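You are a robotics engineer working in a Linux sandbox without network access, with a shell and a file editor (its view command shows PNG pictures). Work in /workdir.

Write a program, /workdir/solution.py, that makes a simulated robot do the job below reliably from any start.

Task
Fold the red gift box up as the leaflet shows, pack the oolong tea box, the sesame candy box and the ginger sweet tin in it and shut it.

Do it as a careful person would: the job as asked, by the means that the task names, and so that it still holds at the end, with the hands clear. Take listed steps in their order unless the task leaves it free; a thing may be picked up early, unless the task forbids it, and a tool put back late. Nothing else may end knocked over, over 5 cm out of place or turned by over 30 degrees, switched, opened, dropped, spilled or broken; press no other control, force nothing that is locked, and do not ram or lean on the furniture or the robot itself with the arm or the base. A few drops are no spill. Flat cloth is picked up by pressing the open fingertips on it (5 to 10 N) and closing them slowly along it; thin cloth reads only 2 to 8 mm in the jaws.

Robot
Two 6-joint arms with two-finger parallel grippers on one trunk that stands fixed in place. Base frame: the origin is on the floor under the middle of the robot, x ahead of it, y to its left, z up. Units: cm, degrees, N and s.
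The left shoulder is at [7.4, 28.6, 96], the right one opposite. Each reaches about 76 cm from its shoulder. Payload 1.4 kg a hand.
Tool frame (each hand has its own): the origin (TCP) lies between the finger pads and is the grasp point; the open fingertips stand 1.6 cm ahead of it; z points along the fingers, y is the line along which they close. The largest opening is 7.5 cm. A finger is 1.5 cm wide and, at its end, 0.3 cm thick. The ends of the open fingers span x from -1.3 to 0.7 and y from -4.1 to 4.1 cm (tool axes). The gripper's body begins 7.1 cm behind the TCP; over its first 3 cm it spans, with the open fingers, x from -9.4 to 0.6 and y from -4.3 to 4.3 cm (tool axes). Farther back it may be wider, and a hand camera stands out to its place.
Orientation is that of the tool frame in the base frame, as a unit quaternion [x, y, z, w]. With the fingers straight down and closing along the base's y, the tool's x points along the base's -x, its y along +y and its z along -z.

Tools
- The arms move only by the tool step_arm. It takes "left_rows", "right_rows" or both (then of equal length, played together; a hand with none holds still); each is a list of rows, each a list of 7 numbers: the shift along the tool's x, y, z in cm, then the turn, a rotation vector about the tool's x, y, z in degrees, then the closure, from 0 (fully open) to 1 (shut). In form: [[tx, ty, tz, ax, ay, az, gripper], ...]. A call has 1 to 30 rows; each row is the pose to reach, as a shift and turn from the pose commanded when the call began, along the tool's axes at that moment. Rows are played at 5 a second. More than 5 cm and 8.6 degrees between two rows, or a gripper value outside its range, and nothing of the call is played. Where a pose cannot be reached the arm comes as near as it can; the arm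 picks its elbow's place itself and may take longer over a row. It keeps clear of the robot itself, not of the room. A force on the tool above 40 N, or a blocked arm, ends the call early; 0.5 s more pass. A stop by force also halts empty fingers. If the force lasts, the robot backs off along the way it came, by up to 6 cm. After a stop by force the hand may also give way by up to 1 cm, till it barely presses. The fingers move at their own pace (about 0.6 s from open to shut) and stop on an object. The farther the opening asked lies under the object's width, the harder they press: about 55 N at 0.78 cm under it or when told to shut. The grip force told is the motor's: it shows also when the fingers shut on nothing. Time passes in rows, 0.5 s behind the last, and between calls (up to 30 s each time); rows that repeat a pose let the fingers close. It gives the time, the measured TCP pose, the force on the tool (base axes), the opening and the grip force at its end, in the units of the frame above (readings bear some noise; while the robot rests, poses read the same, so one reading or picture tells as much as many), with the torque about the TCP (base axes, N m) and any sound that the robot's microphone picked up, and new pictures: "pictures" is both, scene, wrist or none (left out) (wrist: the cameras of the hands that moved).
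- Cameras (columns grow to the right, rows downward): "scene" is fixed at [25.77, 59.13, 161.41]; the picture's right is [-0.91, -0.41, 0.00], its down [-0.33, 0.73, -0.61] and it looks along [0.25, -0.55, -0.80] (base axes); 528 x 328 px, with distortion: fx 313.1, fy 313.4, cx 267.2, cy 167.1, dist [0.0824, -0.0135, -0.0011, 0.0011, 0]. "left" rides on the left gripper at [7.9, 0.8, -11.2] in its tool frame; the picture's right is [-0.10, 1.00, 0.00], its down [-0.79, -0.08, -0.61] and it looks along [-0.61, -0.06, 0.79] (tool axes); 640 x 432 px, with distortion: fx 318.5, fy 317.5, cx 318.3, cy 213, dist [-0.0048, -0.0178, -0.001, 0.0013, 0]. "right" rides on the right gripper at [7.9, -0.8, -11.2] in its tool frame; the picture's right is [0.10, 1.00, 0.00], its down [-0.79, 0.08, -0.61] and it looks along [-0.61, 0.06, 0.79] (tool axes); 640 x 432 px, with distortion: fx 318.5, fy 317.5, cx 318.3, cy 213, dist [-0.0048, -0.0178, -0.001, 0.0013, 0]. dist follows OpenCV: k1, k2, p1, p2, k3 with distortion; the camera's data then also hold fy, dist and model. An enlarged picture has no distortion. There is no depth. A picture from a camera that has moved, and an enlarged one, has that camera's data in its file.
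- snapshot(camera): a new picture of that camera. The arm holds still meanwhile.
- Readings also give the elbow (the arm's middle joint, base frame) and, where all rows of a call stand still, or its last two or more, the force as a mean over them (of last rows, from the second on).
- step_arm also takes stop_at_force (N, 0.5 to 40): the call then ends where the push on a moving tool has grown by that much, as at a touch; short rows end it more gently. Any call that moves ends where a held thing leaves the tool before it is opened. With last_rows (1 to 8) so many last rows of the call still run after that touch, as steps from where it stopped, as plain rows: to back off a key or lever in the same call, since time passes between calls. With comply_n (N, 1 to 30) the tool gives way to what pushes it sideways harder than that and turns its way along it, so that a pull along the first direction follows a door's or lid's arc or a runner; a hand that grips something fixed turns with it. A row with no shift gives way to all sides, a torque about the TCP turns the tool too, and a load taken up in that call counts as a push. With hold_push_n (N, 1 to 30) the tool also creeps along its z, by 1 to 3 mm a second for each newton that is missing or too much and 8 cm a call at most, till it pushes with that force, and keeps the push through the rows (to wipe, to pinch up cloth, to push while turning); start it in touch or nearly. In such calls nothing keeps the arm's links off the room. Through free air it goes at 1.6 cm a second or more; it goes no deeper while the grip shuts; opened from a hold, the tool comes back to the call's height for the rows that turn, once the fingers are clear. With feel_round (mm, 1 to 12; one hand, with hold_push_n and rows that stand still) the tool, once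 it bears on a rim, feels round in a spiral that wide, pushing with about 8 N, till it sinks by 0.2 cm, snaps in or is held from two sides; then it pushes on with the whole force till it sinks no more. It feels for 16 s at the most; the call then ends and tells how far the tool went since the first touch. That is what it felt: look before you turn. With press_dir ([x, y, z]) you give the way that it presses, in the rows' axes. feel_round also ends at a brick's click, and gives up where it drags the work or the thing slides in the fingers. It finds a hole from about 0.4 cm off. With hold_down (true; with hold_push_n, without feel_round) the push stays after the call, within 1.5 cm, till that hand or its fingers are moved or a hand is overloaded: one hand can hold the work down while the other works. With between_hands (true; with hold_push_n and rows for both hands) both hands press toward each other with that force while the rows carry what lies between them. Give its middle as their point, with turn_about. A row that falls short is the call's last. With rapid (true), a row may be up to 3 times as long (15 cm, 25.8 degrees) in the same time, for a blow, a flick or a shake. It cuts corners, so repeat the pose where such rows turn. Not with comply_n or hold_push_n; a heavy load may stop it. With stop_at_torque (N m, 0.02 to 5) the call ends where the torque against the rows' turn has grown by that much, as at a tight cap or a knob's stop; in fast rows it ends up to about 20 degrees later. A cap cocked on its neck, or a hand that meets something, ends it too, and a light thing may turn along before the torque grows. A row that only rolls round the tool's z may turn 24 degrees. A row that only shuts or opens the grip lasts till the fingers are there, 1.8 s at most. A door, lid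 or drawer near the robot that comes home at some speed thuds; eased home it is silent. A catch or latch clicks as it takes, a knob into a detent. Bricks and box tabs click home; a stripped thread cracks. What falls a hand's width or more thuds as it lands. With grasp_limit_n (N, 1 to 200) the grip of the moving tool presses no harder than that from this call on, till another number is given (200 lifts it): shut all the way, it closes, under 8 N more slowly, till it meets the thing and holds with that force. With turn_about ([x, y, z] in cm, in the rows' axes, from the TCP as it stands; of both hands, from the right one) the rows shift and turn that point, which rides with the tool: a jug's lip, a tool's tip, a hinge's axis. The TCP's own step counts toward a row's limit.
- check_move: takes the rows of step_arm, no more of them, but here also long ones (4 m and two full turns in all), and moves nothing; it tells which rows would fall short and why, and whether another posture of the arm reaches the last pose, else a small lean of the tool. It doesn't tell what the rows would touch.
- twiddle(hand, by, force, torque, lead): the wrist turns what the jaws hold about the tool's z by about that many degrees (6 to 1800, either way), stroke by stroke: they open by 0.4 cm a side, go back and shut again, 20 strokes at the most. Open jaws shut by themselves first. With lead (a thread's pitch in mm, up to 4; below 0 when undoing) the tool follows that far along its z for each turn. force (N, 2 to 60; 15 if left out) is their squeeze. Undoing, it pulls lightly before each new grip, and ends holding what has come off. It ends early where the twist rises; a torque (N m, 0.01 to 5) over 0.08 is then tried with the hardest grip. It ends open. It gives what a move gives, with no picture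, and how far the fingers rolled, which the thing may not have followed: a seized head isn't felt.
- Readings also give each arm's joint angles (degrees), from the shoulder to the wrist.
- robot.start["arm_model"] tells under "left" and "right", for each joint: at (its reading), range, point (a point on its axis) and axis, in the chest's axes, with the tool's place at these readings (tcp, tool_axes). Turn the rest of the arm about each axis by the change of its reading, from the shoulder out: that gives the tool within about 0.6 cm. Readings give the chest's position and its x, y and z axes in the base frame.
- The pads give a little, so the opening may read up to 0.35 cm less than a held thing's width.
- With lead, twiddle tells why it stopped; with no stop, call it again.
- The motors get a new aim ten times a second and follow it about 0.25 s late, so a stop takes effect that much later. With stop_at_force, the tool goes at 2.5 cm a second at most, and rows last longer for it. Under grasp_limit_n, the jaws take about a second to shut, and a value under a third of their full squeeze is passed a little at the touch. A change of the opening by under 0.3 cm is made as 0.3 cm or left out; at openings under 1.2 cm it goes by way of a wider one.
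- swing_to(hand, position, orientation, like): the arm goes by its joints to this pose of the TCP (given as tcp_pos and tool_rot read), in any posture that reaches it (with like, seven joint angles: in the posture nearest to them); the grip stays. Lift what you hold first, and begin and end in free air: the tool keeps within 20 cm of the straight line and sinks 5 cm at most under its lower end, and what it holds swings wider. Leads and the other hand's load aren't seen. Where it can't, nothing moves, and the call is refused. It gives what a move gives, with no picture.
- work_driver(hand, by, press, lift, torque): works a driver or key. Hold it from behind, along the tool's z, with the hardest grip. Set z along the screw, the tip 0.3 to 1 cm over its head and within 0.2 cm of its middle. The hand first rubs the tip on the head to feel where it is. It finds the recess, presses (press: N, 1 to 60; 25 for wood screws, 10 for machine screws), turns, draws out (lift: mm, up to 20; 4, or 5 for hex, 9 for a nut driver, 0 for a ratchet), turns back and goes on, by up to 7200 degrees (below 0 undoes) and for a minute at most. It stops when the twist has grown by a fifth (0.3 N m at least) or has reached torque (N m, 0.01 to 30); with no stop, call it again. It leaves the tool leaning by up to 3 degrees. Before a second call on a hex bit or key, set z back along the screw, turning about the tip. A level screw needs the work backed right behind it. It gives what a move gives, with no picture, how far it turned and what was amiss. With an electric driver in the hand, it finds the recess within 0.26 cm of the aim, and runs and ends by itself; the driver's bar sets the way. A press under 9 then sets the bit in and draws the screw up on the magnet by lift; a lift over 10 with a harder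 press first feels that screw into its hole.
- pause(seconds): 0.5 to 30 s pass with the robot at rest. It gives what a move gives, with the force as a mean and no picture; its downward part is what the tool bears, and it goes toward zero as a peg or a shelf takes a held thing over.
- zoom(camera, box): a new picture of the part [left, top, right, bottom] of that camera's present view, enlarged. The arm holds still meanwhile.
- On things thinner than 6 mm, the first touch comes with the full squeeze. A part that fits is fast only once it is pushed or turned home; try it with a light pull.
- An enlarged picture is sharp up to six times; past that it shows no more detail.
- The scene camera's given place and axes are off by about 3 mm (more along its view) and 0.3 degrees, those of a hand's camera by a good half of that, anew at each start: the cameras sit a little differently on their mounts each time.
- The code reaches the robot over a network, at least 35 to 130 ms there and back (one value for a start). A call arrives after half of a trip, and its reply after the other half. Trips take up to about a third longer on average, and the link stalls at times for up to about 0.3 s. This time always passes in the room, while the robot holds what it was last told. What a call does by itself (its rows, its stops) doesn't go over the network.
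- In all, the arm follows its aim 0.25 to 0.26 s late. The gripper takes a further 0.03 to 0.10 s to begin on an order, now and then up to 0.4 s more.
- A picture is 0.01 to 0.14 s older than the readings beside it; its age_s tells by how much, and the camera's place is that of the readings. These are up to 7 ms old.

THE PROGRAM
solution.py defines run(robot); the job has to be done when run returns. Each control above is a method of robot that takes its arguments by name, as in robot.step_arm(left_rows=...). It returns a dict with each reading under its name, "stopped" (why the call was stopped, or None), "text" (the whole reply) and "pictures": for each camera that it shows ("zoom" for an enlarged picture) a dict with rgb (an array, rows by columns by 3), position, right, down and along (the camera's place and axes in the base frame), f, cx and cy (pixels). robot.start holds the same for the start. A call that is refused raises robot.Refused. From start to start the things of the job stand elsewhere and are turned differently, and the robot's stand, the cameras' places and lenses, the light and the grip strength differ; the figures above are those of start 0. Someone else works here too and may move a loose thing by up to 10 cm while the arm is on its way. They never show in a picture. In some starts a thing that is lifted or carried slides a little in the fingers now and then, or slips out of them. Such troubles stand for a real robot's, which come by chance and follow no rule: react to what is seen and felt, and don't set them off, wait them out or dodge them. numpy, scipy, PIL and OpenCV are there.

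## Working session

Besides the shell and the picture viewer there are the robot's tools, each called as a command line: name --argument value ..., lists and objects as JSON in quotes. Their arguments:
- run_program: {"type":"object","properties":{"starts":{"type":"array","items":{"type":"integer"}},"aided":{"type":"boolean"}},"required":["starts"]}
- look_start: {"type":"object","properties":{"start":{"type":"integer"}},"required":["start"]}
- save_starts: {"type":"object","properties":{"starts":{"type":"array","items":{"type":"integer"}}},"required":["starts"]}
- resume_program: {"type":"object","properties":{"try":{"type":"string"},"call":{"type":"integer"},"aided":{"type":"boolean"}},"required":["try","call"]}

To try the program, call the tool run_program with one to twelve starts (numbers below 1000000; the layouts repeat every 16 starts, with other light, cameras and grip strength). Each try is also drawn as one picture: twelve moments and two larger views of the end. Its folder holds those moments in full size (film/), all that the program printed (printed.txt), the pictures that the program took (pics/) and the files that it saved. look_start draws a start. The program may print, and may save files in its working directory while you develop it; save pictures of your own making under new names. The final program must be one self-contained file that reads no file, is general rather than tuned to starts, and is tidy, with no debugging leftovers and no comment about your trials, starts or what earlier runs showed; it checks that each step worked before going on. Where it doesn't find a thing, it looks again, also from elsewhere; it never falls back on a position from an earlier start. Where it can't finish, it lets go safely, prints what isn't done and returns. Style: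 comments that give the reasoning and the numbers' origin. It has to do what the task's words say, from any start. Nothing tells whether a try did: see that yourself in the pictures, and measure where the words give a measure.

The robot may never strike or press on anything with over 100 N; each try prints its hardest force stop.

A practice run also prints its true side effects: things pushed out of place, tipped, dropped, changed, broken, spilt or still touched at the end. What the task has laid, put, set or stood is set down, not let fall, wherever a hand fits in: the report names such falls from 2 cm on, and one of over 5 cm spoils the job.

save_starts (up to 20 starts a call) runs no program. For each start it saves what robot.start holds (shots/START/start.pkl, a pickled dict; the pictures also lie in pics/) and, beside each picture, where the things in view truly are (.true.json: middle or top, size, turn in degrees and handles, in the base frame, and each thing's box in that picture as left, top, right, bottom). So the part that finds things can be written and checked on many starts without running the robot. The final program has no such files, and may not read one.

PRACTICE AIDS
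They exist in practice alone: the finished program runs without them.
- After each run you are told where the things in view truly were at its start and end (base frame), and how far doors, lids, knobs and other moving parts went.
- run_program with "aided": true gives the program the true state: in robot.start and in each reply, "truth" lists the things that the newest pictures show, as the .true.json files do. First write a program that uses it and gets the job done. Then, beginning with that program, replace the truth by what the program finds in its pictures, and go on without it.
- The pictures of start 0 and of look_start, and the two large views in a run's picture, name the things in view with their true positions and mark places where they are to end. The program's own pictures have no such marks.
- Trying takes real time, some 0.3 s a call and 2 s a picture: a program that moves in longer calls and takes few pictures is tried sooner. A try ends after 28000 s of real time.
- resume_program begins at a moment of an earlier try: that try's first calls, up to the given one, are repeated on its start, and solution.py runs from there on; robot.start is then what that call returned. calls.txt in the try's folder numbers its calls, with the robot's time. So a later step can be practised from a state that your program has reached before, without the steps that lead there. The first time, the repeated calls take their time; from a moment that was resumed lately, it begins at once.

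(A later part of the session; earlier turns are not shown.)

```bash
cd /workdir; cat vis.py; cat f1.py f2.py
```

```text
# ---------------------------------------------------------------- the box
def both(P): return P+[(-x,y) for x,y in P[::-1] if x]
HALF=.15
PANELS={'floor':(None,None,None,both([(10.33,-6.4),(10.33,6.4)]),[]),
 'front wall':('floor',(0,-6.4),(-1,0,0),both([(10.1,-13.2),(10.1,-6.4)]),[[(1,-13.2),(10.1,-13.2)],[(-10.1,-13.2),(-1,-13.2)],[(-1,-13.2),(-.85,-12.65),(-.5,-12.3),(0,-12.17),(.5,-12.3),(.85,-12.65),(1,-13.2)]]),
 'back wall':('floor',(0,6.4),(1,0,0),both([(10.1,6.4),(10.1,13.25)]),[]),
 'lid':('back wall',(0,13.25),(1,0,0),both([(9.3,13.25),(9.3,25.72)]),[]),
 'tuck flap':('lid',(0,25.72),(1,0,0),both([(8.85,25.72),(8.85,29.6),(8.67,30.52),(8.15,31.3),(7.37,31.82),(6.45,32.0)]),None)}
for s,n in((1,'right '),(-1,'left ')):
    m=lambda P:[(s*x,y) for x,y in P][::s];ax=(0,-s,0)
    ear=[(10,6.75),(15.7,6.75),(16.05,7.1),(16.05,11.42),(13.6,12.78),(10,13.03)]
    PANELS[n+'back ear']=('back wall',(s*10,0),ax,m(ear),None)
    PANELS[n+'front ear']=('front wall',(s*10,0),ax,m([(x,-y) for x,y in ear[::-1]]),None)
    PANELS[n+'outer wall']=('floor',(s*10.33,0),ax,m([(10.33,-6.55),(17.13,-6.55),(17.13,6.55),(10.33,6.55)]),[m([(10.33,-6.55),(17.13,-6.55)]),m([(17.13,6.55),(10.33,6.55)])])
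    PANELS[n+'wall top']=(n+'outer wall',(s*17.13,0),ax,m([(17.13,-6.15),(17.8,-6.15),(17.8,6.15),(17.13,6.15)]),[])
    PANELS[n+'inner wall']=(n+'wall top',(s*17.8,0),ax,m([(17.8,-6.15),(24.55,-5.85),(24.55,5.85),(17.8,6.15)]),[m([(17.8,-6.15),(24.55,-5.85),(24.55,-4.7)]),m([(24.55,-2),(24.55,2)]),m([(24.55,4.7),(24.55,5.85),(17.8,6.15)])])
    PANELS[n+'lid wing']=('lid',(s*9.18,0),ax,m([(9.18,13.4),(10.7,13.8),(12.2,14.8),(13.8,16.7),(15.15,18.8),(15.15,23),(9.18,25.15)]),None)
SLOTS=[[(x-.25,y-1.32),(x-.25,y+1.32),(x+.25,y+1.32),(x+.25,y-1.32)] for x in(-9.67,9.67) for y in(-3.33,3.33)]
NAMES=list(PANELS);HINGES=NAMES[1:]
def frames(ang):
    F={'floor':(np.eye(3),np.array([0,0,HALF]))}
    for k in HINGES:
        par,pt,ax=PANELS[k][:3];R0,t0=F[par];R=rot(ax,ang.get(k,0));p=np.array([*pt,0.]);F[k]=(R0@R,t0+R0@(p-R@p))
    return F
def outline_samples(step=.45):
    """points on the panels' borders: panel, place and outward normal in the flat blank, cut edge or crease"""
    out=[]
    for i,(k,(par,pt,ax,poly,cuts)) in enumerate(PANELS.items()):
        if cuts is None:
            j=next(j for j in range(len(poly)) if all(abs(np.cross([*np.subtract(poly[j-d],pt),0],ax)[2])<.01 for d in(0,1)))
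            cuts=[poly[j:]+poly[:j]]
        cut=[(a,b) for c in cuts for a,b in zip(c,c[1:])]
        folds=[(a,b) for a,b in zip(poly,poly[1:]+poly[:1]) if (a,b) not in cut and np.hypot(*np.subtract(a,b))>3 and not(a[1]==b[1]<-13 or abs(a[0]+b[0])>49)]
        slots=[(a,b) for c in SLOTS for a,b in zip(c,c[1:]+c[:1])] if k=='floor' else []
        for segs,is_cut in((cut,1),(folds,0),(slots,2)):
            for a,b in segs:
                d=np.subtract(b,a);L=np.hypot(*d);n=max(1,int(L/step/(1 if is_cut else 2)))
                out+=[(i,*(a+d*(t+.5)/n),d[1]/L,-d[0]/L,is_cut) for t in range(n)]
    return np.array(out)
SAMPLES=outline_samples();S_PANEL=SAMPLES[:,0].astype(int);S_CUT=SAMPLES[:,5]>0
def carried(k):return [k]+[x for c in HINGES if PANELS[c][0]==k for x in carried(c)]
MOVES={k:np.isin(S_PANEL,[NAMES.index(c) for c in carried(k)]) for k in HINGES}
POLY={k:np.array(v[3]) for k,v in PANELS.items()}
def ray_hits(F,eye,P):
    """for rays from eye through the points P: the ray parameter at which each panel is met, else inf"""
    out=np.full((len(NAMES),len(P)),np.inf)
    for i,k in enumerate(NAMES):
        R,t=F[k];e=(eye-t)@R;d=(P-eye)@R;s=-e[2]/np.where(np.abs(d[:,2])<1e-9,1e-9,d[:,2]);q=e[:2]+s[:,None]*d[:,:2]
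        V=POLY[k];E=np.roll(V,-1,0)-V;N=np.c_[-E[:,1],E[:,0]]
        out[i]=np.where((q@N.T>=(V*N).sum(1)).all(1)&(s>0),s,np.inf)
    return out
def project(c,P):
    d=P-c['position'];z=np.maximum(d@c['along'],.5);x=d@c['right']/z;y=d@c['down']/z
    if c.get('dist') is not None:
        k1,k2,p1,p2,k3=c['dist'];r2=np.minimum(x*x+y*y,2.5);k=1+r2*(k1+r2*(k2+r2*k3))
        x,y=x*k+2*p1*x*y+p2*(r2+2*x*x),y*k+p1*(r2+2*y*y)+2*p2*x*y
    return np.stack([c['f']*x+c['cx'],(c.get('fy') or c['f'])*y+c['cy']],-1)
def sample(img,u):
    return cv2.remap(img,np.float32(u[...,0]),np.float32(u[...,1]),cv2.INTER_LINEAR,borderValue=0)
class View:
    """A picture, its colour classes and the error of its camera's place (shift, turn about the pivot)."""
    def __init__(s,pic,pivot=None,err=None,sigma=(1.,3.),grey=None):
        s.pic=pic;s.pivot=np.array(pic['position'] if pivot is None else pivot,float)
        s.err=np.zeros(6) if err is None else np.array(err,float);s.err0=s.err.copy();s.sigma=np.repeat(sigma,3)
        f=cv2.GaussianBlur(pic['rgb'].astype(np.float32),(0,0),.6)+4
        if grey is None:grey=np.median(f[395:425,230:400].reshape(-1,3),0)
        s.grey=grey;f*=np.float32(np.mean(grey)/np.array(grey));r,g,b=cv2.split(f)
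        s.a=np.log(r/g);s.b=np.log(g/b);s.r=r
        s.red=((s.a>.62)&(s.b<.2+.3*(s.a-.62)+.15)).astype(np.float32)
        s.pale=((s.a<.5)&(s.b>.16)&(g>38)).astype(np.float32)
        s.level=g-.42*r
    def cam(s):
        R=Rot.from_rotvec(np.radians(s.err[3:])).as_matrix();c=dict(s.pic)
        for k in('right','down','along'):c[k]=R@np.array(c[k])
        c['position']=s.pivot+s.err[:3]+R@(np.array(c['position'])-s.pivot);return c
class Box:
    def __init__(s,pose,ang=None):s.pose=np.array(pose,float);s.ang={k:0. for k in HINGES};s.ang.update(ang or {});s.z=74.
    def copy(s):return Box(s.pose,s.ang)
    @property
    def R(s):return rot([0,0,1],s.pose[2])
    @property
    def c(s):return np.array([*s.pose[:2],s.z])
    def frames(s):
        R,c=s.R,s.c;return {k:(R@A,c+R@t) for k,(A,t) in frames(s.ang).items()}
def border(F,cam):
    """world points and outward normals of the border samples, on the face that the camera sees"""
    A=np.array([F[k][0] for k in NAMES])[S_PANEL];t=np.array([F[k][1] for k in NAMES])[S_PANEL]
    M=t+np.einsum('nij,nj->ni',A[:,:,:2],SAMPLES[:,1:3]);N=np.einsum('nij,nj->ni',A[:,:,:2],SAMPLES[:,3:5])
    up=A[:,:,2]*np.sign(((cam['position']-M)*A[:,:,2]).sum(1))[:,None]
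    away=((cam['position']-M)*N).sum(1)<0
    return M+HALF*up,N,up
def visible(F,cam,shape):
    P,N,up=border(F,cam);eye=cam['position'];ray=eye-P;dist=np.linalg.norm(ray,axis=1);ray/=dist[:,None]
    u=project(cam,P);t=project(cam,P+.05*np.cross(up,N))-u;t/=np.linalg.norm(t,axis=1)[:,None]+1e-9
    n=np.c_[t[:,1],-t[:,0]];n*=np.sign(((project(cam,P+.05*N)-u)*n).sum(1))[:,None]
    ok=((P-eye)@cam['along']>4)&(u>4).all(1)&(u<np.array(shape[1::-1])-5).all(1)&((ray*up).sum(1)>.13)
    i=np.flatnonzero(ok);px=dist[i]/cam['f'];n3=n[i,:1]*cam['right']+n[i,1:]*cam['down']
    inner=ray_hits(F,eye,P[i]-2.5*px[:,None]*n3);inner[S_PANEL[i],np.arange(len(i))]=np.inf
    side=2*HALF*np.abs((up[i]*n3).sum(1))*((ray[i]*N[i]).sum(1)>0)
    outer=ray_hits(F,eye,P[i]+(side+.1+2*px)[:,None]*n3).min(0)
    free=np.isinf(outer)|(SAMPLES[i,5]==2)&(outer>1)
    ok[i]=(inner.min(0)>1)&(free|S_CUT[i]&(side>1.5*px)&(outer>1))
    return np.flatnonzero(ok),P,u,n
def find_edges(v,u,n,reach):
    """along each normal, the nearest place where red card gives way to wood or to the pale cut edge"""
    s=np.arange(-reach-3,reach+3.01,.5);U=u[:,None]+n[:,None]*s[None,:,None]
    L,red,pale=(sample(x,U) for x in(v.level,v.red,v.pale))
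    D=(L[:,7:-5]-L[:,5:-7])*((red[:,:-12]>.5)&(np.maximum(np.maximum(pale[:,12:],pale[:,10:-2]),pale[:,8:-4])>.5))
    s=s[6:-6];k=(np.minimum(D,25)*.9+D*.1).__mul__(1-.5*np.abs(s)/reach).argmax(1);j=np.arange(len(k))
    near=np.abs(s[None]-s[k][:,None])<=1.01;w=np.maximum(D,0)**2*near
    return (w*s).sum(1)/(w.sum(1)+1e-9),D[j,k]>5
def refine(box,views,free=(),pose_sigma=None,reaches=(24,16,10,6,4,3,3),ang_sigma=15.):
    """Gauss-Newton fit of camera errors, box pose and free hinges to the edges found"""
    free=list(free);x0=np.r_[box.pose,[box.ang[k] for k in free]];nb=3+len(free)
    sig=np.r_[pose_sigma or (1e-3,)*3,np.broadcast_to(ang_sigma,len(free)),np.concatenate([v.sigma for v in views])]
    for reach in reaches:
        F=box.frames();J=[];r=[];info=[]
        for m,v in enumerate(views):
            cam=v.cam();i,P,u,n=visible(F,cam,v.red.shape)
            if not len(i):info.append((i,i,i,i));continue
            e,good=find_edges(v,u[i],n[i],reach);info.append((i,u[i],good,e));i=i[good];P=P[i]
            d=P-cam['position'];z=d@cam['along'];n3=n[i,:1]*cam['right']+n[i,1:]*cam['down']
            g=cam['f']/z[:,None]*(n3-((n3*d).sum(1)/z)[:,None]*cam['along']);rad=np.pi/180
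            A=np.zeros((len(i),len(sig)));A[:,:2]=g[:,:2];A[:,2]=np.cross(P-box.c,g)[:,2]*rad
            for j,k in enumerate(free):
                par,pt,ax=PANELS[k][:3];R,t=F[par];A[:,3+j]=np.cross(P-t-R@[*pt,0],g)@(R@ax)*MOVES[k][i]*rad
            A[:,nb+6*m:nb+6*m+3]=-g;A[:,nb+6*m+3:nb+6*m+6]=-np.cross(P-v.pivot-v.err[:3],g)*rad
            w=np.where(S_CUT[i],1,.5)/np.hypot(1.5,.15*cam['f']/z);J.append(A*w[:,None]);r.append(e[good]*w)
        if not J:break
        J=np.vstack(J);r=np.concatenate(r)
        dev=np.r_[np.r_[box.pose,[box.ang[k] for k in free]]-x0,np.concatenate([v.err-v.err0 for v in views])];dx=np.zeros(len(sig))
        for scale in(reach/4,reach/7,reach/10):
            w=1/(1+((r-J@dx)/max(scale,.4))**2);H=J.T@(J*w[:,None])+np.diag(sig**-2.)
            dx=np.linalg.solve(H,J.T@(w*r)-dev/sig**2)
        box.pose+=dx[:3]
        for j,k in enumerate(free):box.ang[k]+=dx[3+j]
        for m,v in enumerate(views):v.err+=dx[nb+6*m:nb+6*m+6];v.info=info[m]
    sd=np.sqrt(np.diag(np.linalg.inv(H))) if len(J) else sig
    for m,v in enumerate(views):v.sd=sd[nb+6*m:nb+6*m+6];v.info=info[m];v.hits=int((info[m][2]&(np.abs(info[m][3])<1.5)).sum()) if len(info[m][0]) else 0
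    return dict(zip(free,sd[3:nb]))
def overlay(box,v):
    im=v.pic['rgb'].copy();i,u,good,e=v.info
    for q,g,x in zip(u,good,e):cv2.circle(im,tuple(np.round(q).astype(int)),1,(0,255,255) if g and abs(x)<1.5 else (0,0,255),-1)
    return im
def front_lift(b,X=-5):
    A=lambda:b.A('front wall')[0];h='right';RH=ori(280,40,180)
    b.fly(right=b.at([X,-14,6],ori(90,6,180),0),left=b.at([X,6,6],RH,1));b.look('left');b.look('right')
    b.do('left',b.at([X,3.5,2],RH,1),b.at([-5,3.5,.3],RH,1),v=2);b.do('left',b.at([-5,3.5,.3],RH,1,F=[0,-3,-22]),v=1,tag='hold')
    L=lambda y,z,F=None,g=0:b.at([X,y,z],RL,g,fing(RL,[0,1,0],g),F)
    tip=lambda:b.tip(h,fing(RL,[0,1,0],b.g[h]))
    for t,N,D in((8,12,6),(15,12,6),(28,10,4),(28,9,4)):
        RL=ori(90,t,180)
        b.do(h,L(-15,2),L(-14.2,.1),L(-14.2,.1,[0,0,-3]),v=1);b.look(h);z0=tip()[2]
        b.do(h,L(-13.2,z0,[0,5,-3]),L(-13.2,z0,[0,N+2,-D]),v=.6);b.look(h);y0=tip()[1];log('t',t,A(),z0,tip())
        def arc(a):
            t=min(5,a/3);n=N*min(1,(70-a)/40)
            return L(y0+6.8-6.8*cos(a),z0+6.8*sin(a),[0,n*cos(a)+t*sin(a),-n*sin(a)+t*cos(a)])
        out=[]
        for a in [0,3,6,9,12,15,18,21,24,27,30,35,42,49,56]:
            b.do(h,arc(a),v=.3,pictures='wrist' if a%6==0 else None);a%6 or out.append(A())
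            if tip()[2]>3.8 or tip()[1]>y0+3:break
        log(out)
        if tip()[2]>3.7 and tip()[1]<y0+3.5:break
        b.do(h,L(-15,tip()[2]),L(-16,3),v=1,pictures='wrist');b.ang()
    RL=ori(90,30,180);b.do(h,L(-11.5,3.5,[0,4,1]),L(-9.5,3.8,[0,5,1]),v=1,pictures='wrist');log(A(),tip())
    b.do(h,L(-13,2,g=0),L(-19,2,g=0),L(-17,2,g=1),L(-17,1,g=1),v=1);b.look(h);log(A(),tip())
def front_press(b,X=-3):
    h='right';a0=b.A('front wall')[0]
    W=lambda a,F=0,r=5.3:b.at(on_panel(b,'front wall',[np.interp(a,[0,120],[X,X]),-6.4-r,-.45],{'front wall':a}),ori(72,np.interp(a,[30,70],[48,35]),190),1,F=[0,F*sin(a)*(1 if F<8 else .8),F*cos(a)])
    RH=ori(277,48,180);b.do('left',b.at([-5,3.5,.4],ori(280,40,180),1),b.at([X,5.5,2],RH,1),v=1.5);b.look('left');b.do('left',b.at([X,5.5,.3],RH,1),b.at([X,5.5,.3],RH,1,F=[0,-3,-18]),v=1.5)
    b.do(h,W(8,0,9));b.look(h);b.do(h,W(max(8,a0-15),0,5.8));b.track(h,*[W(x,6) for x in np.arange(a0,138,12)],v=1.5);b.snap(h);b.ang()
    press_wall(b,h,'front',W);b.do(h,W(60,0,12));b.do('left',b.at([X,5.5,.5],RH,1),b.at([X,12,6],RH,1),v=2);b.guess({'front wall':90});b.snap('scene');b.ang('end')
def lid_edge(a,s=0,bend=1.):
    """point on the tuck flap s cm from its edge, with the give of the two outer creases"""
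    k=bend*min(1,a/16);R,t=frames({'back wall':a,'lid':13*k,'tuck flap':4*k})['tuck flap'];return R@[0,32-s,-.15]+t,a+17*k
def back_lift(b,X=-5):
    h='left';RH=RY(-18)@ori(90,27,180);HP=[X,.2,.3];RL=ori(270,10,180);off=fing(RL,[0,-1,0]);L=lambda y,z,F=None:b.at([X,y,z],RL,0,off,F)
    b.fly(left=L(30,10),right=b.at([X,-3,11],RH,1));b.look('left',tag='l');b.look('right',tag='r')
    b.do('right',b.at([X,0,7],RH,1),b.at([X,.4,2],RH,1),b.at(HP,RH,1),v=2);b.do('right',b.at(HP,RH,1,F=[0,2,-20]),v=1,tag='hold')
    b.do(h,L(33.2,2),L(33,.1),L(33,.1,[0,0,-3]),v=1.5);b.look(h,tag='land');z0=b.tip(h,off)[2]
    b.do(h,L(32,z0,[0,-4,-3]),L(32,z0,[0,-7,-3]),v=.6);b.look(h,tag='push');log(b.tip(h,off),b.force(h))
    y0=b.tip(h,off)[1];rep=lambda t:log(t,b.A('back wall','lid','tuck flap'),b.tip(h,off),b.force(h).round(0))
    def E(a,N):
        e=lid_edge(a)[0];d=V(0,6.4,0)-e;d/=np.linalg.norm(d);e+=d*min(a/100,.2);R=RY(-min(a,25)*.6)@ori(270,np.interp(a,[0,20],[10,18]),180)
        return b.at(e+[X,0,z0],R,0,off,N*d+min(1.5,a/4)*V(0,-sin(a),cos(a)))
    for A in((0,1,2,3,5),(8,12,16),(20,24)):
        b.do(h,*[E(a,6) for a in A],v=.4 if A[0]<5 else 1,pictures='both');rep(A[-1])
    b.wait(2);b.do(h,E(16,2),E(8,1),L(35,3),v=1.5,pictures='both');rep('set');b.look(h,tag='set')
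def press_wall(b,h,which,W,goal=148):
    """W(a,F): goal on the wall's outer face"""
    A=lambda:b.A(which+' wall','left %s ear'%which,'right %s ear'%which);F=17;b.relax(h)
    for i in range(7):
        b.do(h,W(goal-4,F),v=1);b.wait(1);b.snap(h);a=A();log('  press',F,a,b.tip(h),b.force(h).round(0))
        if a[0]>=goal-2 or b.dry and F>15:break
        F+=2
    b.wait(10);b.snap(h)
    if A()[0]>=goal:b.do(h,W(goal-4,F-4),v=1)
    b.wait(20);b.snap(h);log('  held',A())
    b.do(h,W(goal-6,6),*[W(x,0) for x in np.arange(goal-10,70,-10)],v=1.5,pictures='both');log('  free',A())
def back_turn(b,X=-4):
    h='left';O=V(0,0,0);rep=lambda t:log(t,b.A('back wall','lid','tuck flap'),b.tip(h,O),b.force(h).round(0),b.trim[h].round(0),b.r[h+'_width'])
    def P(t,r,g=1,N=0,T=0):
        R=RX(max(t+4,34)-90)@RY(-np.interp(t,[5,80],[35,30]))@DOWN;d=V(0,cos(t),sin(t))
        return b.at(V(X,6.4,.15)+r*d,R,g,O,N*d+T*V(0,-sin(t),cos(t)))
    def U(y,z,g):R=P(0,0).R;R=b.box.R.T@R;return b.at([X+.6,y,z],R,g,fing(R,[0,-1,0],g))
    e=on_panel(b,'tuck flap',[0,32,0]);b.do(h,U(e[1]+2.5,2,.3),v=2);b.look(h,tag='under');b.track(h,U(e[1]+1.5,.8,.3),U(e[1]-2.2,.8,.3),v=1.5)
    b.do(h,P(11,24.3,.3),v=1);b.do(h,P(12,24.3,.6),P(12,24.3),P(12,24.3),grasp_limit_n=40,pictures='wrist');rep('pinched')
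    r=np.hypot(*(b.tip(h,O)[1:]-[6.4,.15]))
    for A in((16,22,28),(34,40,46),(56,68,80),(92,100,105)):
        b.track(h,*[P(t,r,1,np.interp(t,[16,22,46,70],[3,7,7,3]),1.5) for t in A],v=2,along=V(0,cos(A[1]),sin(A[1])));b.snap('scene');rep(A[-1])
    b.wait(20);b.relax(h);b.do(h,*[P(t,r,1,1) for t in(95,80,68,60)],v=2);b.do(h,P(60,r,.3),P(58,31,.3),v=2,pictures='scene');rep('free')
def back_press(b,X=-5):
    h='left';a0=b.A('back wall')[0]
    def W(a,F=0,T=0,r=5.5):return b.at(on_panel(b,'back wall',[X,6.4+r,-.45],{'back wall':a}),RY(-10)@ori(280,np.interp(a,[60,90,125],[58,45,30]),190),1,F=[0,-F*sin(a)*(1 if F<8 else .8)-T*cos(a),F*cos(a)-T*sin(a)])
    RH=RY(-18)@ori(90,27,180);b.do('right',b.at([X,.2,.6],RH,1),b.at([X,-.8,5],RH,1),b.at([X,-3,10],RH,1),v=2);RH=ori(88,52,180)
    w=W(a0-14);w.p=w.p+b.box.R@V(-2,6,3);b.fly(left=w,right=b.at([X,-10,3],RH,1));b.look(h,tag='press');b.look('right',tag='stop')
    b.track('right',b.at([X,-8,1.5],RH,1),b.at([X,-7.3,.6],RH,1),v=1.5);b.do('right',b.at([X,-7.2,0],RH,1,F=[0,1,-14]),v=1,tag='backstop');b.do(h,W(a0-14),v=2)
    for A in(np.arange(a0,80,8),(88,100,112),(124,134)):
        b.track(h,*[W(x,np.interp(x,[a0,a0+35],[2,6]),np.interp(x,[a0,a0+35,130],[2,7,3])) for x in A],v=1.5);b.snap('scene');b.ang();log(b.tip(h),b.tip('right'))
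    press_wall(b,h,'back',W,154);w=W(70);w.p=w.p+b.box.R@V(0,6,5);b.do(h,w);b.do('right',b.at([X,-7.5,.6],RH,1),b.at([X,-12,6],RH,1));b.guess({'back wall':92,'lid':11,'left back ear':-26,'right back ear':-26});b.snap('scene');b.ang('end')
```

```bash
cd /workdir; cat f3.py f4.py f5.py e21.py e22.py; cat fake.py; cat pl.py; cat lg.sh
```

```text
def on_panel(b,name,flat,ang={}):
    R,t=frames({**b.box.ang,**ang})[name];return R@np.array(flat,float)+t
def hold(b,h,tip,R,N=18):
    b.fly(**{h:b.at(V(*tip[:2],10)-R[:,2]*3,R,1)});b.look(h)
    b.do(h,b.at(V(*tip[:2],2),R,1),b.at(V(*tip[:2],.3),R,1),v=2);b.do(h,b.at(V(*tip[:2],.3),R,1,F=[0,0,-N]),v=1)
def unhold(b,h):
    p,R=b.pose(h);b.do(h,Goal(p+[0,0,.3],R),v=1);b.do(h,Goal(p+[0,0,12],R))
def ear_goal(b,h,which,e,F=0,up=0,r=None):
    s=-SIDES[h];f=-1 if which=='front' else 1;name='%s %s ear'%(h,which);I=lambda x,y:np.interp(e,x,y)
    if f<0:R=ori(90+s*I([20,100],[55,80 if s>0 else 64]),34,270+70*s);r=r or I([20,70],[5,4.5]);z=4.2
    else:R=ori(90+s*I([30,80,143],[73,48,20]),I([-20,15,143],[54,62,60]),270-s*I([0,45],[5,30]));r=r or I([0,35,90,125],[4.6,4.9,3.6,4.4]);z=I([70,120],[3,4.0])
    n=frames({**b.box.ang,name:e})[name][0][:,2]
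    return b.at(on_panel(b,name,[s*(10+r),f*(6.4+z),-.6],{name:e})+up*(-R[:,2]),R,1,F=F*n)
def ear(b,h,which):
    name='%s %s ear'%(h,which);b.skip=[name];G=lambda *a,**k:ear_goal(b,h,which,*a,**k)
    rep=lambda e:log('  ear',e,b.A(name,which+' wall'),b.tip(h),b.trim[h].round(0))
    for attempt in range(3):
        e0=b.A(name)[0]
        if which=='front':b.fly(**{h:G(e0-15,up=6)});b.look(h,tag=name);b.do(h,G(e0-19,up=3),G(e0-20),v=2)
        else:b.fly(**{h:G(e0-18,r=8.5)});b.look(h,tag=name);b.do(h,G(e0-24,r=7),G(e0-28),v=2)
        E=np.arange(148,e0-8,-11)[::-1]
        for A in np.array_split(E,4):
            b.track(h,*[G(x,2) for x in A],v=1.5);b.snap(h);rep(A[-1])
        e=148
        for i in range(3):
            got=b.A(name)[0]
            if got>=149 or got<100 or b.dry:break
            e+=min(15,151-got);b.track(h,G(e,2),v=1);b.snap(h);rep(e)
        if got>100 or b.dry:break
        b.relax(h);b.do(h,G(e,up=8),pictures='both');b.sync()
    else:raise SystemExit
    b.wait(25);b.relax(h);b.do(h,*[G(x) for x in np.arange(e-12,60,-12)],G(60),v=1.5);b.do(h,G(60,up=7),pictures='both');b.guess({name:88});log(name,b.A(name,which+' wall'));b.sync();b.skip=[]
class Grip:
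    def __init__(s,b,h,wide=0):
        s.b,s.h=b,h;s.X,s.lean=(4.5,47) if wide else (6.5,34) if h=='left' else (5.5,25);s.a=a=min(90,b.A('front wall')[0]);b.skip=['front wall'];s.box=b.sync().copy()
        b.fly(**{h:s.at(a,12,.4)});b.look(h,tag='grip');s.box=b.box.copy();b.do(h,s.at(a,9,.4),s.at(a,4.8,.4),v=2);b.do(h,s.at(a),s.at(a),grasp_limit_n=45,tag='grip')
    def at(s,a,r=4.8,g=1,F=None,up=0):
        k=-SIDES[s.h];R=s.box.R@RX(90-a)@RY(k*s.lean)@ori(0,0,90-90*k)
        return Goal(s.box.c+s.box.R@V(k*s.X,-6.4-r*cos(a),.15+up+r*sin(a)),R,g,None if F is None else s.box.R@V(*F))
    def carry(s,*poses):
        b=s.b;b.skip=NAMES
        for goal in poses:
            p0=s.box.pose.copy();n=int(max(abs(goal[2]-p0[2])/5,np.hypot(*(goal[:2]-p0[:2]))/2))+1;G=[]
            for t in np.arange(1,n+1)/n:s.box.pose=p0+(goal-p0)*t;G.append(s.at(s.a,up=.15))
            b.do(s.h,*G,v=1.5,w=4)
        b.box.pose=s.box.pose.copy()
    def press(s,a=81):s.b.do(s.h,s.at(a,F=[0,0,-13]),v=1,pictures='scene');s.b.guess({'front wall':a});s.b.ang('held')
    def stand(s,N=14):
        s.b.track(s.h,s.at(86,F=[0,0,-5]),s.at(90,F=[0,0,-5]),v=1);s.b.do(s.h,s.at(90,F=[0,0,-N]),v=1,pictures='scene');s.b.guess({'front wall':90});s.b.ang('stand');s.a=90
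    def release(s):
        b,o=s.b,s.h;b.skip=['front wall'];b.track(o,s.at(86,F=[0,0,-5]),s.at(88,F=[0,0,-5]),v=1);b.relax(o);b.do(o,s.at(87));b.do(o,*[s.at(87,g=.4)]*2)
        b.do(o,s.at(85,12,.4),v=2,pictures='scene');b.guess({'front wall':88});b.ang('released')
def stage_right(b):
    g=Grip(b,'left');g.carry(V(46,22,-15),V(46,22,-88),V(44,22,-88));g.press();ear(b,'right','back');ear(b,'right','front');g.press(85);b.save('rears')
    side(b,'right',g);b.save('rside');g.carry(V(*LEFT_POSE));g.release();b.park('left')
def stage_left(b):
    g=Grip(b,'right');g.press(87);ear(b,'left','back');ear(b,'left','front');g.stand();b.save('lears');side(b,'left',g);return g
LEFT_POSE=(44.5,12.5,-90)
def upright(b,h):
    s=-SIDES[h];name='back wall';b.skip=NAMES;a0=b.A(name)[0]
    R=ori(90+s*50,45,270+s*30);G=lambda a,up=0,F=0:b.at(on_panel(b,h+' lid wing',[s*13,20.5,-.8],{name:a})+V(s*up,0,up*.5),R,1,F=[0,-F,0])
    b.fly(**{h:G(a0-8,5)});b.look(h,tag=name);b.do(h,G(a0-8),v=2)
    for A in((a0,(a0+88)/2,88),(91,)):
        b.track(h,*[G(a,F=1.5) for a in A],v=1);b.snap('scene');log('  up',A[-1],b.A(name,'lid',h+' lid wing'))
    b.relax(h);b.do(h,G(86),G(78),G(78,5),v=1.5,pictures='both');b.guess({name:88});b.ang('upright');b.sync()
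def side_names(h):return [h+x for x in(' outer wall',' wall top',' inner wall')]
def side_pt(b,h,a,p,r,z=-.15):
    n=side_names(h);t=min(p/2,13)+max(0,p-103);return on_panel(b,n[2],[-SIDES[h]*(17.8+r),0,z],dict(zip(n,(a,t,p-t))))
def side_hold(b,h):
    s=-SIDES[h];hold(b,OTHER[h],[-2.5*s,.2],ori(90-30*s,37+2*s,270),20)
def side_lift(b,h):
    s=-SIDES[h];n=side_names(h);b.skip=NAMES;RL=ori(90+90*s,10,270);off=fing(RL,[-s,0,0]);Y=-2;L=lambda x,z,F=(0,0):b.at([s*x,Y,z],RL,0,off,[-s*F[0],0,F[1]])
    rep=lambda t:log(t,b.A(*n),b.tip(h,off),b.force(h).round(0),b.trim[h].round(1))
    b.fly(**{h:L(26,7)});b.look(h,tag='side');b.do(h,L(25.8,2),L(25.6,.1),L(25.6,.1,(0,-3)),v=1.5);b.look(h);z0=b.tip(h,off)[2]
    b.do(h,L(24.55,z0,(4,-3)),L(24.55,z0,(9,-3)),v=.6);b.look(h);rep('pushed')
    def E(c,N):
        d=V(-s*cos(c),0,-sin(c));R=RX(min(c/2,24))@ori(90+90*s,np.interp(c,[0,50,95],[10,15,0]),270)
        return b.at(V(s*17.45,Y,z0)-np.interp(c,[45,85],[7,6.2])*d,R,0,off,N*d+min(3,c/5)*V(-s*sin(c),0,cos(c)))
    b.do(h,*[E(a,9) for a in(0,2,4,7,10,15)],v=.4)
    for A in((20,25,30),(35,40,45),(52,59,66),(74,82,90),(98,)):
        b.track(h,*[E(a,np.interp(a,[45,80],[8,2])) for a in A],v=.6,along=True if A[0]<70 else None);b.snap(h);rep(A[-1])
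    b.wait(8);b.relax(h);b.do(h,E(80,0),E(60,0),L(25,6),L(26,9),v=1.5,pictures='wrist');rep('set');b.look(h)
    if sum(b.A(*n))<10 and not b.dry:b.dump();raise SystemExit
def side_roll(b,h,grip):
    s=-SIDES[h];n=side_names(h);a0,t0,i0=b.A(*n);b.skip=NAMES
    def G(a,t,i,r=4.2,g=0,dn=0):
        c=a+t+i;R=RX(np.interp(c,[40,140,240],[15,33,38]))@ori(90+90*s,np.interp(c,[35,75,105,140,175,230],[58,50,35,20,0,-5]),270)
        P=on_panel(b,n[2],[s*(17.8+r),np.interp(c,[150,240],[-2,-.5]),-.25-dn],dict(zip(n,(a,t,i))));P[2]=max(P[2],.7)
        return b.at(P,R,g,fing(R,[s,0,0],g))
    rep=lambda t:log(t,b.A(*n),b.A('front wall','back wall',h+' front ear',h+' back ear'),b.tip(h,fing(b.box.R.T@b.pose(h)[1],[s,0,0],b.g[h])),b.trim[h].round(0))
    b.travel(h,G(a0,t0,i0,8,1,3));b.look(h,tag='roll');b.track(h,G(a0,t0,i0,6,1,2.2),G(a0,t0,i0,4.2,1,1.2),v=1.5);b.snap(h);rep('in')
    b.track(h,G(a0,t0,i0+3,4.1,1,.3),*[G(*x,4.1,1) for x in((2,5,52),(5,7,64),(9,9,76),(15,10,86)) if x[2]>i0+8],v=1.5);b.snap(h);rep('fold')
    b.track(h,*[G(*x,4.1,1) for x in((26,10,90),(38,10,91),(50,10,92))],v=1.5);b.snap(h);rep('rise')
    b.do(h,*[G(50,10,92,4.1,g) for g in(.8,.6,.4,.2,0)],v=1);b.track(h,G(62,10,92),G(74,10,92),G(86,10,94),v=1.5);b.snap(h);rep('up')
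    if b.A(n[0])[0]<60 and not b.dry:b.dump();raise SystemExit
    h=='right' and grip.stand();b.track(h,*[G(90,11,i) for i in(104,116,128,136)],v=.7,w=4);b.snap(h);rep('down')
def side_click(b,h):
    s=-SIDES[h];n=side_names(h);b.skip=NAMES
    rep=lambda t:log(t,b.A(*n),b.A('front wall','back wall'),b.tip(h),b.force(h).round(0),b.r[h+'_width'])
    def P(x,y,z,lean,w,F=0):
        g=b.at([s*x,y,z],RX(lean)@ori(0,0,270),1-w/7.5,F=[0,0,-F]);g.on=V(.6,0,-6);return g
    for w,xo,y,z,lean in((5.5,12.5,.5,3.7,42),(3.6,10.6,1.8,3.7,47),(2.2,10.6,2.6,3.5,50)):
        b.track(h,*[P(xo-w/2,y,z,lean,w)]*2,v=.7,grasp_limit_n=40)
    b.relax(h)
    for i in range(4):
        b.do(h,*[P(9.9,2.6,3.3,50,0)]*8,grasp_limit_n=9);b.snap(h);rep('shut')
        if b.r[h+'_width']<1.1 or b.dry:break
    for F,w in((15,0),(22,0),(27,0),(27,1.25),(31,1.25),(35,1.25)):
        heard=b.do(h,*[P(9.9,2.6,2,50,w,F)]*8,v=1)['text'].count('click');b.snap(h);rep('F %d'%F)
        if heard or b.dry and F>30:break
    b.do(h,P(10,2.6,2.5,50,0),v=.7);b.do(h,*[P(10,2.6,3,50,3.5)]*3,grasp_limit_n=40);b.do(h,P(10,-4,12,40,3.5),pictures='both');b.ang('side');b.guess(dict.fromkeys(n,90))
    if not heard and not b.dry:raise SystemExit
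def side(b,h,grip):
    side_lift(b,h);b.guess({h+' inner wall':45});b.save(h+'lift');h=='right' and upright(b,h);side_roll(b,h,grip);side_click(b,h);b.park(h)
def tuck(b):
    h='left';b.skip=['tuck flap'];a0,l0,t0=b.A('back wall','lid','tuck flap');O=V(0,0,0)
    def P(L,T,r=4.1,g=1):return b.at(on_panel(b,'tuck flap',[-4-.7*(r-4.1),25.72+r,0],{'lid':L-a0,'tuck flap':T}),RX(L+T-90)@RY(-35)@DOWN,g,O)
    rep=lambda t:log(t,b.A('back wall','lid','tuck flap'),b.trim[h].round(0),b.r[h+'_width'])
    L0=a0+l0;b.travel(h,P(L0,t0,11,.4));b.look(h,tag='tuck');b.track(h,P(L0,t0,8.5,.4),P(L0,t0,4.1,.4),v=2);b.do(h,P(L0,t0),P(L0,t0),grasp_limit_n=45);rep('pinched')
    for A in(((94,15),(90,27),(86,40)),((82,53),(78,66),(74,79)),((70,90),(67,100))):
        b.track(h,*[P(*x) for x in A],v=1.5);b.snap('scene');rep(A[-1])
    b.wait(25);b.relax(h);b.do(h,P(75,80),P(84,62),P(88,55),v=1.5);b.do(h,*[P(88,55,g=.55)]*2);b.do(h,P(88,55,10,.55),v=2,pictures='both');b.guess({'lid':2,'tuck flap':55});rep('free');b.sync()
def wing(b,h):
    s=-SIDES[h];name=h+' lid wing';b.skip=[name];l0=b.A('lid')[0]
    def G(e,F=0,up=0,r=None):
        I=lambda x,y:np.interp(e,x,y);R=ori(90+s*I([0,50,100],[88 if s>0 else 76,72,40]),65,270-s*I([60,90],[0,30]));ang={name:e,'lid':l0+I([0,20,80,150],[0,5,0,-8])};r=r or I([0,50,100,140],[4.7,3.9,4,4.3])
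        return b.at(on_panel(b,name,[s*(9.18+r),18.1,-.6],ang)-up*R[:,2],R,1,F=F*frames({**b.box.ang,**ang})[name][0][:,2])
    rep=lambda e:log('  wing',e,b.A(name,'lid','back wall'),b.tip(h),b.trim[h].round(0))
    b.travel(h,G(-10,r=8.5));b.look(h,tag=name);b.do(h,G(-14,r=7),G(-20),v=2)
    for A in np.array_split(np.arange(148,-8,-11)[::-1],4):b.track(h,*[G(x,3) for x in A],v=1.5);b.snap(h);rep(A[-1])
    e=148
    for i in range(3):
        got=b.A(name)[0]
        if got>=148 or got<100 or b.dry:break
        e+=min(15,150-got);b.track(h,G(e,3),v=1);b.snap(h);rep(e)
    if got<100 and not b.dry:raise SystemExit
    b.wait(25);b.relax(h);b.do(h,*[G(x) for x in np.arange(e-12,60,-12)],G(60),v=1.5);b.do(h,G(60,up=5),pictures='both');b.guess({name:89});rep('free');b.sync();b.skip=[]
def shut(b):
    b.skip=NAMES;a0,l0,t0=b.A('back wall','lid','tuck flap');L0=a0+l0
    def Rt(L,T,N=0,dn=0,r=4.3):
        ang={'lid':L-a0,'tuck flap':T};A=frames({**b.box.ang,**ang})['tuck flap'][0]
        return b.at(on_panel(b,'tuck flap',[2,25.72+r,-.45-dn],ang),ori(120,np.interp(L,[90,110,156],[37,38,48]),10),1,F=A@V(0,.2*N*(L<125),N))
    def Lf(L,N=0,dn=0,r=5.5):
        ang={'lid':L-a0};A=frames({**b.box.ang,**ang})['lid'][0]
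        return b.at(on_panel(b,'lid',[-2,13.25+r,-.5-dn],ang),RX(-np.interp(L,[110,150],[10,0]))@ori(10,35,280),1,F=N*A[:,2])
    def rep(t):b.snap('scene');log(t,b.A('back wall','lid','tuck flap','left lid wing','right lid wing','front wall'),b.truth['red gift box']['centre'],b.truth['red gift box']['yaw'],b.tip('right'),b.tip('left'))
    b.travel('right',Rt(L0,t0,dn=3));b.look('right',tag='shut');b.do('right',Rt(L0,t0,dn=1),v=2)
    for A in(((L0,t0,2),(L0+1,t0+12,4),(L0+2,t0+24,5),(L0+4,t0+36,6)),((98,104,6),(102,114,6),(108,116,6))):
        b.track('right',*[Rt(*x) for x in A],v=1);rep(A[-1])
    b.guess({'lid':20,'tuck flap':114});b.travel('left',Lf(108,dn=3));b.look('left',tag='lid');b.do('left',Lf(108),Lf(108,2),v=1.5);b.save('both')
    for L in(116,124,132,140,146,152,157):
        b.go(left=[Lf(L,np.interp(L,[110,145],[3,6]))],right=[Rt(L,116,6.5)],v=1);rep(L)
    b.go(left=[Lf(160,9)],right=[Rt(160,104,3)],v=1);b.relax('right');b.do('right',Rt(160,100,dn=1),Rt(150,90,dn=4),v=1.5);rep('out')
    for L,N in((166,11),(172,13),(178,15),(181,18)):b.do('left',Lf(L,N),v=1);rep(L)
    b.save('pressed');b.wait(20);b.do('left',Lf(178),Lf(170,dn=3),v=1.5);rep('free');b.wait(20);rep('later')
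def run(robot):
    b=load(robot,'064_start15/rside')
    b.cmd['left']=b.read('left');g=Grip.__new__(Grip);g.b=b;g.h='left';g.X,g.lean=6.5,34;g.a=88;g.box=b.box.copy();g.box.pose=V(45,22.6,-86)
    g.carry(V(*LEFT_POSE));g.release();b.park('left');b.save('moved')
    g=stage_left(b);b.save('lside');g.release();b.park('right');b.snap('scene');b.ang('end');b.save('boxed');b.dump()
def run(robot):
    b=load(robot,'067_start15/boxed')
    g=Grip(b,'left',1);g.carry(V(43,12,-90));g.press(90.5);wing(b,'right');g.release();b.park('left');b.save('rwing')
    g=Grip(b,'right',1);g.press(90.5);wing(b,'left');b.save('lwing');tuck(b);g.release();b.park('right','left');b.save('wings');shut(b);b.park('left','right');b.snap('scene');b.ang('end')
"""kinematics-only dry run of solution.py: python3 fake.py START"""
import json,runpy
from pl import *
class Refused(Exception):pass
class Fake:
    Refused=Refused
    def __init__(s,n):
        s.start=pickle.load(open(f'/workdir/shots/{n}/start.pkl','rb'));T=s.T={}
        for c in('scene','left','right'):
            for t in json.load(open(f'/workdir/shots/{n}/pics/000_{c}.true.json'))['things']:T[t['name']]=t
        for k in HINGES:T.setdefault('red gift box '+k,{'name':'red gift box '+k,'now':0})
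        s.start['truth']=list(T.values());s.r=dict(s.start);s.cmd={};s.q={};s.g={};s.n=0;s.told=set()
        if os.environ.get('FROM'):
            t,cmd,g,tr,err=pickle.load(open('/workdir/runs/'+os.environ['FROM']+'.pkl','rb'));s.T={v['name']:v for v in tr.values()};s.start['truth']=list(s.T.values())
            for h in ARM:s.start.update({h+'_tcp_pos':list(cmd[h][0]),h+'_tool_rot':list(Rot.from_matrix(cmd[h][1]).as_quat()),h+'_joint angles':list(np.insert(ARM[h].solve(*cmd[h])[0],2,0))})
            s.r=dict(s.start);s.start=dict(s.start);del s.start['arm_model']
        for h in ARM:s.cmd[h]=(np.array(s.r[h+'_tcp_pos']),Rot.from_quat(s.r[h+'_tool_rot']).as_matrix());s.q[h]=np.array(s.r[h+'_joint angles'])[Arm.J];s.g[h]=0
    def place(s,p):s.T['red gift box'].update(centre=[p[0],p[1],74.1],yaw=p[2])
    def step_arm(s,left_rows=None,right_rows=None,**kw):
        rows={h:x for h,x in(('left',left_rows),('right',right_rows)) if x};c0=dict(s.cmd);w=[99,99,(9,'')];el=lim=99;s.n+=1
        for i in range(len(list(rows.values())[0])):
            for h in rows:
                r=np.array(rows[h][i]);p,R=c0[h];new=(p+R@r[:3],R@vr(r[3:6]))
                if np.linalg.norm(new[0]-s.cmd[h][0])>5 or np.linalg.norm(rv(new[1].T@s.cmd[h][1]))>8.6:print('ROW TOO LONG',s.n)
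                s.cmd[h]=new;s.g[h]=r[6];s.q[h]=ARM[h].ik(*new,s.q[h])[0]
            el=min([el]+[s.q[h][2] for h in rows]);lim=min([lim]+[np.minimum(s.q[h]-ARM[h].rng[:,0],ARM[h].rng[:,1]-s.q[h]).min() for h in rows])
            S={h:ARM[h].spheres(s.q[h],s.g[h]) for h in ARM}
            w=[min(w[0],gap(S['left'],S['right'])),min([w[1]]+[bodygap(S[h]) for h in rows]),min([w[2]]+[panel_gap(s.bot.box,S[h][np.r_[4:10,14:len(S[h])]],getattr(s.bot,'skip',())) for h in rows if s.bot.last[h].F is None]+[panel_gap(s.bot.box,S[h][33:]) for h in rows])]
        if el<14 or lim<4 or w[0]<1 or w[1]<.3 or w[2][0]<-.3+.9*('tuck' in w[2][1] or 'lid' in w[2][1]):
            f=sys._getframe(1)
            while f.f_code.co_name in('go','do','fly','park','track','travel','fly2'):f=f.f_back
            if f.f_lineno not in s.told:print('call',s.n,list(rows),'elbow %.0f lim %.0f arms %.1f body %.1f'%(el,lim,*w[:2]),'%.1f %s'%w[2],open('/workdir/solution.py').readlines()[f.f_lineno-1].strip()[:70]);s.told.add(f.f_lineno)
        s.r=dict(s.r,t=s.r['t']+1,text='',stopped=None)
        for h in ARM:s.r.update({h+'_tcp_pos':list(s.cmd[h][0]),h+'_tool_rot':list(Rot.from_matrix(s.cmd[h][1]).as_quat()),h+'_joint angles':list(np.insert(s.q[h],2,0)),h+'_width':7.5*(1-s.g[h])})
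        return s.r
    def pause(s,seconds):return s.r
    def snapshot(s,camera):return {'pictures':s.start['pictures'],'truth':s.start['truth']}
    def zoom(s,camera,box):return {'pictures':{'zoom':s.start['pictures'][camera]},'truth':s.start['truth']}
os.makedirs('/tmp/fk',exist_ok=True);os.chdir('/tmp/fk')
runpy.run_path('/workdir/solution.py')['run'](Fake(int(sys.argv[1])))
print(''.join(l[:130].rstrip()+'\n' for l in open('log.txt') if 'UNREACH' in l)[:700],'dry run ok')
"""planning helpers on top of core/vis"""
import sys,os
for f in('arm0','core','vis'):exec(open('/workdir/%s.py'%f).read().replace("STATES=open('states.pkl','wb');LOG=open('log.txt','w')","LOG=sys.stdout"))
st=pickle.load(open('/workdir/shots/4/start.pkl','rb'));ARM={h:Arm(st,h) for h in SIDES}
_pg=panel_gap
def panel_gap(box,S,skip=()):return _pg(box.frames(),S,skip)
def hand(box,h,tip,R,g,off=TIP):
    Rw=box.R@R;p=box.c+box.R@np.array(tip,float)-Rw@off;a=ARM[h];q,e=a.solve(p,Rw)
    m=np.minimum(q-a.rng[:,0],a.rng[:,1]-q);S=a.spheres(q,g)
    return dict(q=q,lim=m.min() if e<.05 else -e,S=S,body=bodygap(S),table=np.delete(S[:,2]-S[:,3],[0,1,2,3,10,11,12,13]).min()-74)
def show(H,tag='',box=None,skip=(),other=None):print(tag,'lim %.0f body %.1f table %.1f'%(H['lim'],H['body'],H['table']),H['q'].round(0),'%.1f %s'%panel_gap(box,H['S'],skip) if box else '','arms %.1f'%gap(H['S'],other['S']) if other else '')
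def holder(boxes,h,tip,others,g=1,azs=range(0,360,20),tilts=(10,20,30,40,50),xazs=range(0,360,30),n=3,skip=()):
    out=[]
    for az in azs:
      for t in tilts:
        for xa in xazs:
            H=hand(boxes[0],h,tip,ori(az,t,xa),g)
            if H['lim']<3:continue
            ga=min([gap(H['S'],o['S']) for o in others]+[9]);pg=min(panel_gap(b,H['S'],skip) for b in boxes)
            out.append((min(ga-1,pg[0]+1,H['table']+1,H['body']+1,H['lim']/3),az,t,xa,ga,pg,H['table'],H['body'],H['q']))
    out.sort(key=lambda x:-x[0])
    for o in out[:n]:print('%.1f ori(%d,%d,%d) gap %.1f'%o[:5],'panel %.1f %s'%o[5],'table %.1f body %.1f'%o[6:8],o[8].round(0))
_q=ARM['left'].at;_p,_R=ARM['left'].fk(_q)
def hand_only(box,h,tip,R,g,off=TIP):
    S=ARM[h].spheres(ARM[h].at,g)[:37];p0,R0=ARM[h].fk(ARM[h].at);return (S[:,:3]-p0)@R0,S[:,3]
def dp(h,steps,cands,g=1,cap=2.2,maxturn=32,others=(),tipskip=(0,1,2,3,10,11,12,13),offf=None):
    """steps: (box, tip, touched panels); best smooth sequence of ori(az,tilt,xaz)"""
    L,rad=hand_only(None,h,None,None,g);Rs=[ori(*c) for c in cands];M=[];body=np.delete(np.arange(37),tipskip)
    for box,tip,touch in steps:
        m=[]
        for c,R in zip(cands,Rs):
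            off=TIP if offf is None else offf(R);S=np.c_[((L-off)@R.T+tip)@box.R.T+box.c,rad];v=np.delete(S[:,2]-S[:,3],[0,1,2,3,10,11,12,13]).min()-74
            if v>.8:v=min(v,panel_gap(box,S,touch)[0])
            if v>.3:v=min(v,panel_gap(box,S[body])[0]+.5,2*panel_gap(box,S[[1,2,3,11,12,13]])[0]+2.2)
            if v>.3:
                H=hand(box,h,tip,R,g,off);v=min([v,H['lim']/4,H['body']+1,panel_gap(box,H['S'][37:])[0]]+[gap(H['S'],o['S'])-1 for o in others])
            m.append(min(v,cap))
        M.append(np.array(m))
    Q=np.array([Rot.from_matrix(R).as_quat() for R in Rs]);D=2*np.degrees(np.arccos(np.clip(np.abs(Q@Q.T),0,1)))
    C=np.exp(-2*M[0]);back=[]
    for m in M[1:]:
        T=C[:,None]+np.where(D>maxturn,99,1e-5*D**2);back.append(T.argmin(0));C=T.min(0)+np.exp(-2*m)
    i=[C.argmin()]
    for k in back[::-1]:i.append(k[i[-1]])
    print(h,' '.join('%s %.1f'%(cands[j],m[j]) for j,m in zip(i[::-1],M)))
def ff(H,h,F,g):
    a=ARM[h];p,R,P,A=a.fk(H['q'],True);q=H['q']+np.degrees(np.cross(A,p+R@TIP-P)@F/100/KP);return dict(H,q=q,S=a.spheres(q,g))
#!/bin/bash
# log of the last run, with the call numbers of the saved moments
R=${1:-$(/workdir/last.sh)}; echo $R; cut -c1-${W:-170} $R/log.txt | head -${N:-70}
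grep SAVED $R/log.txt | while read a n b t; do awk -v t=$t -v n=$n '$2<=t+.25{k=$1} END{printf "%s=call %s; ",n,k}' $R/calls.txt; done; date +%T
```

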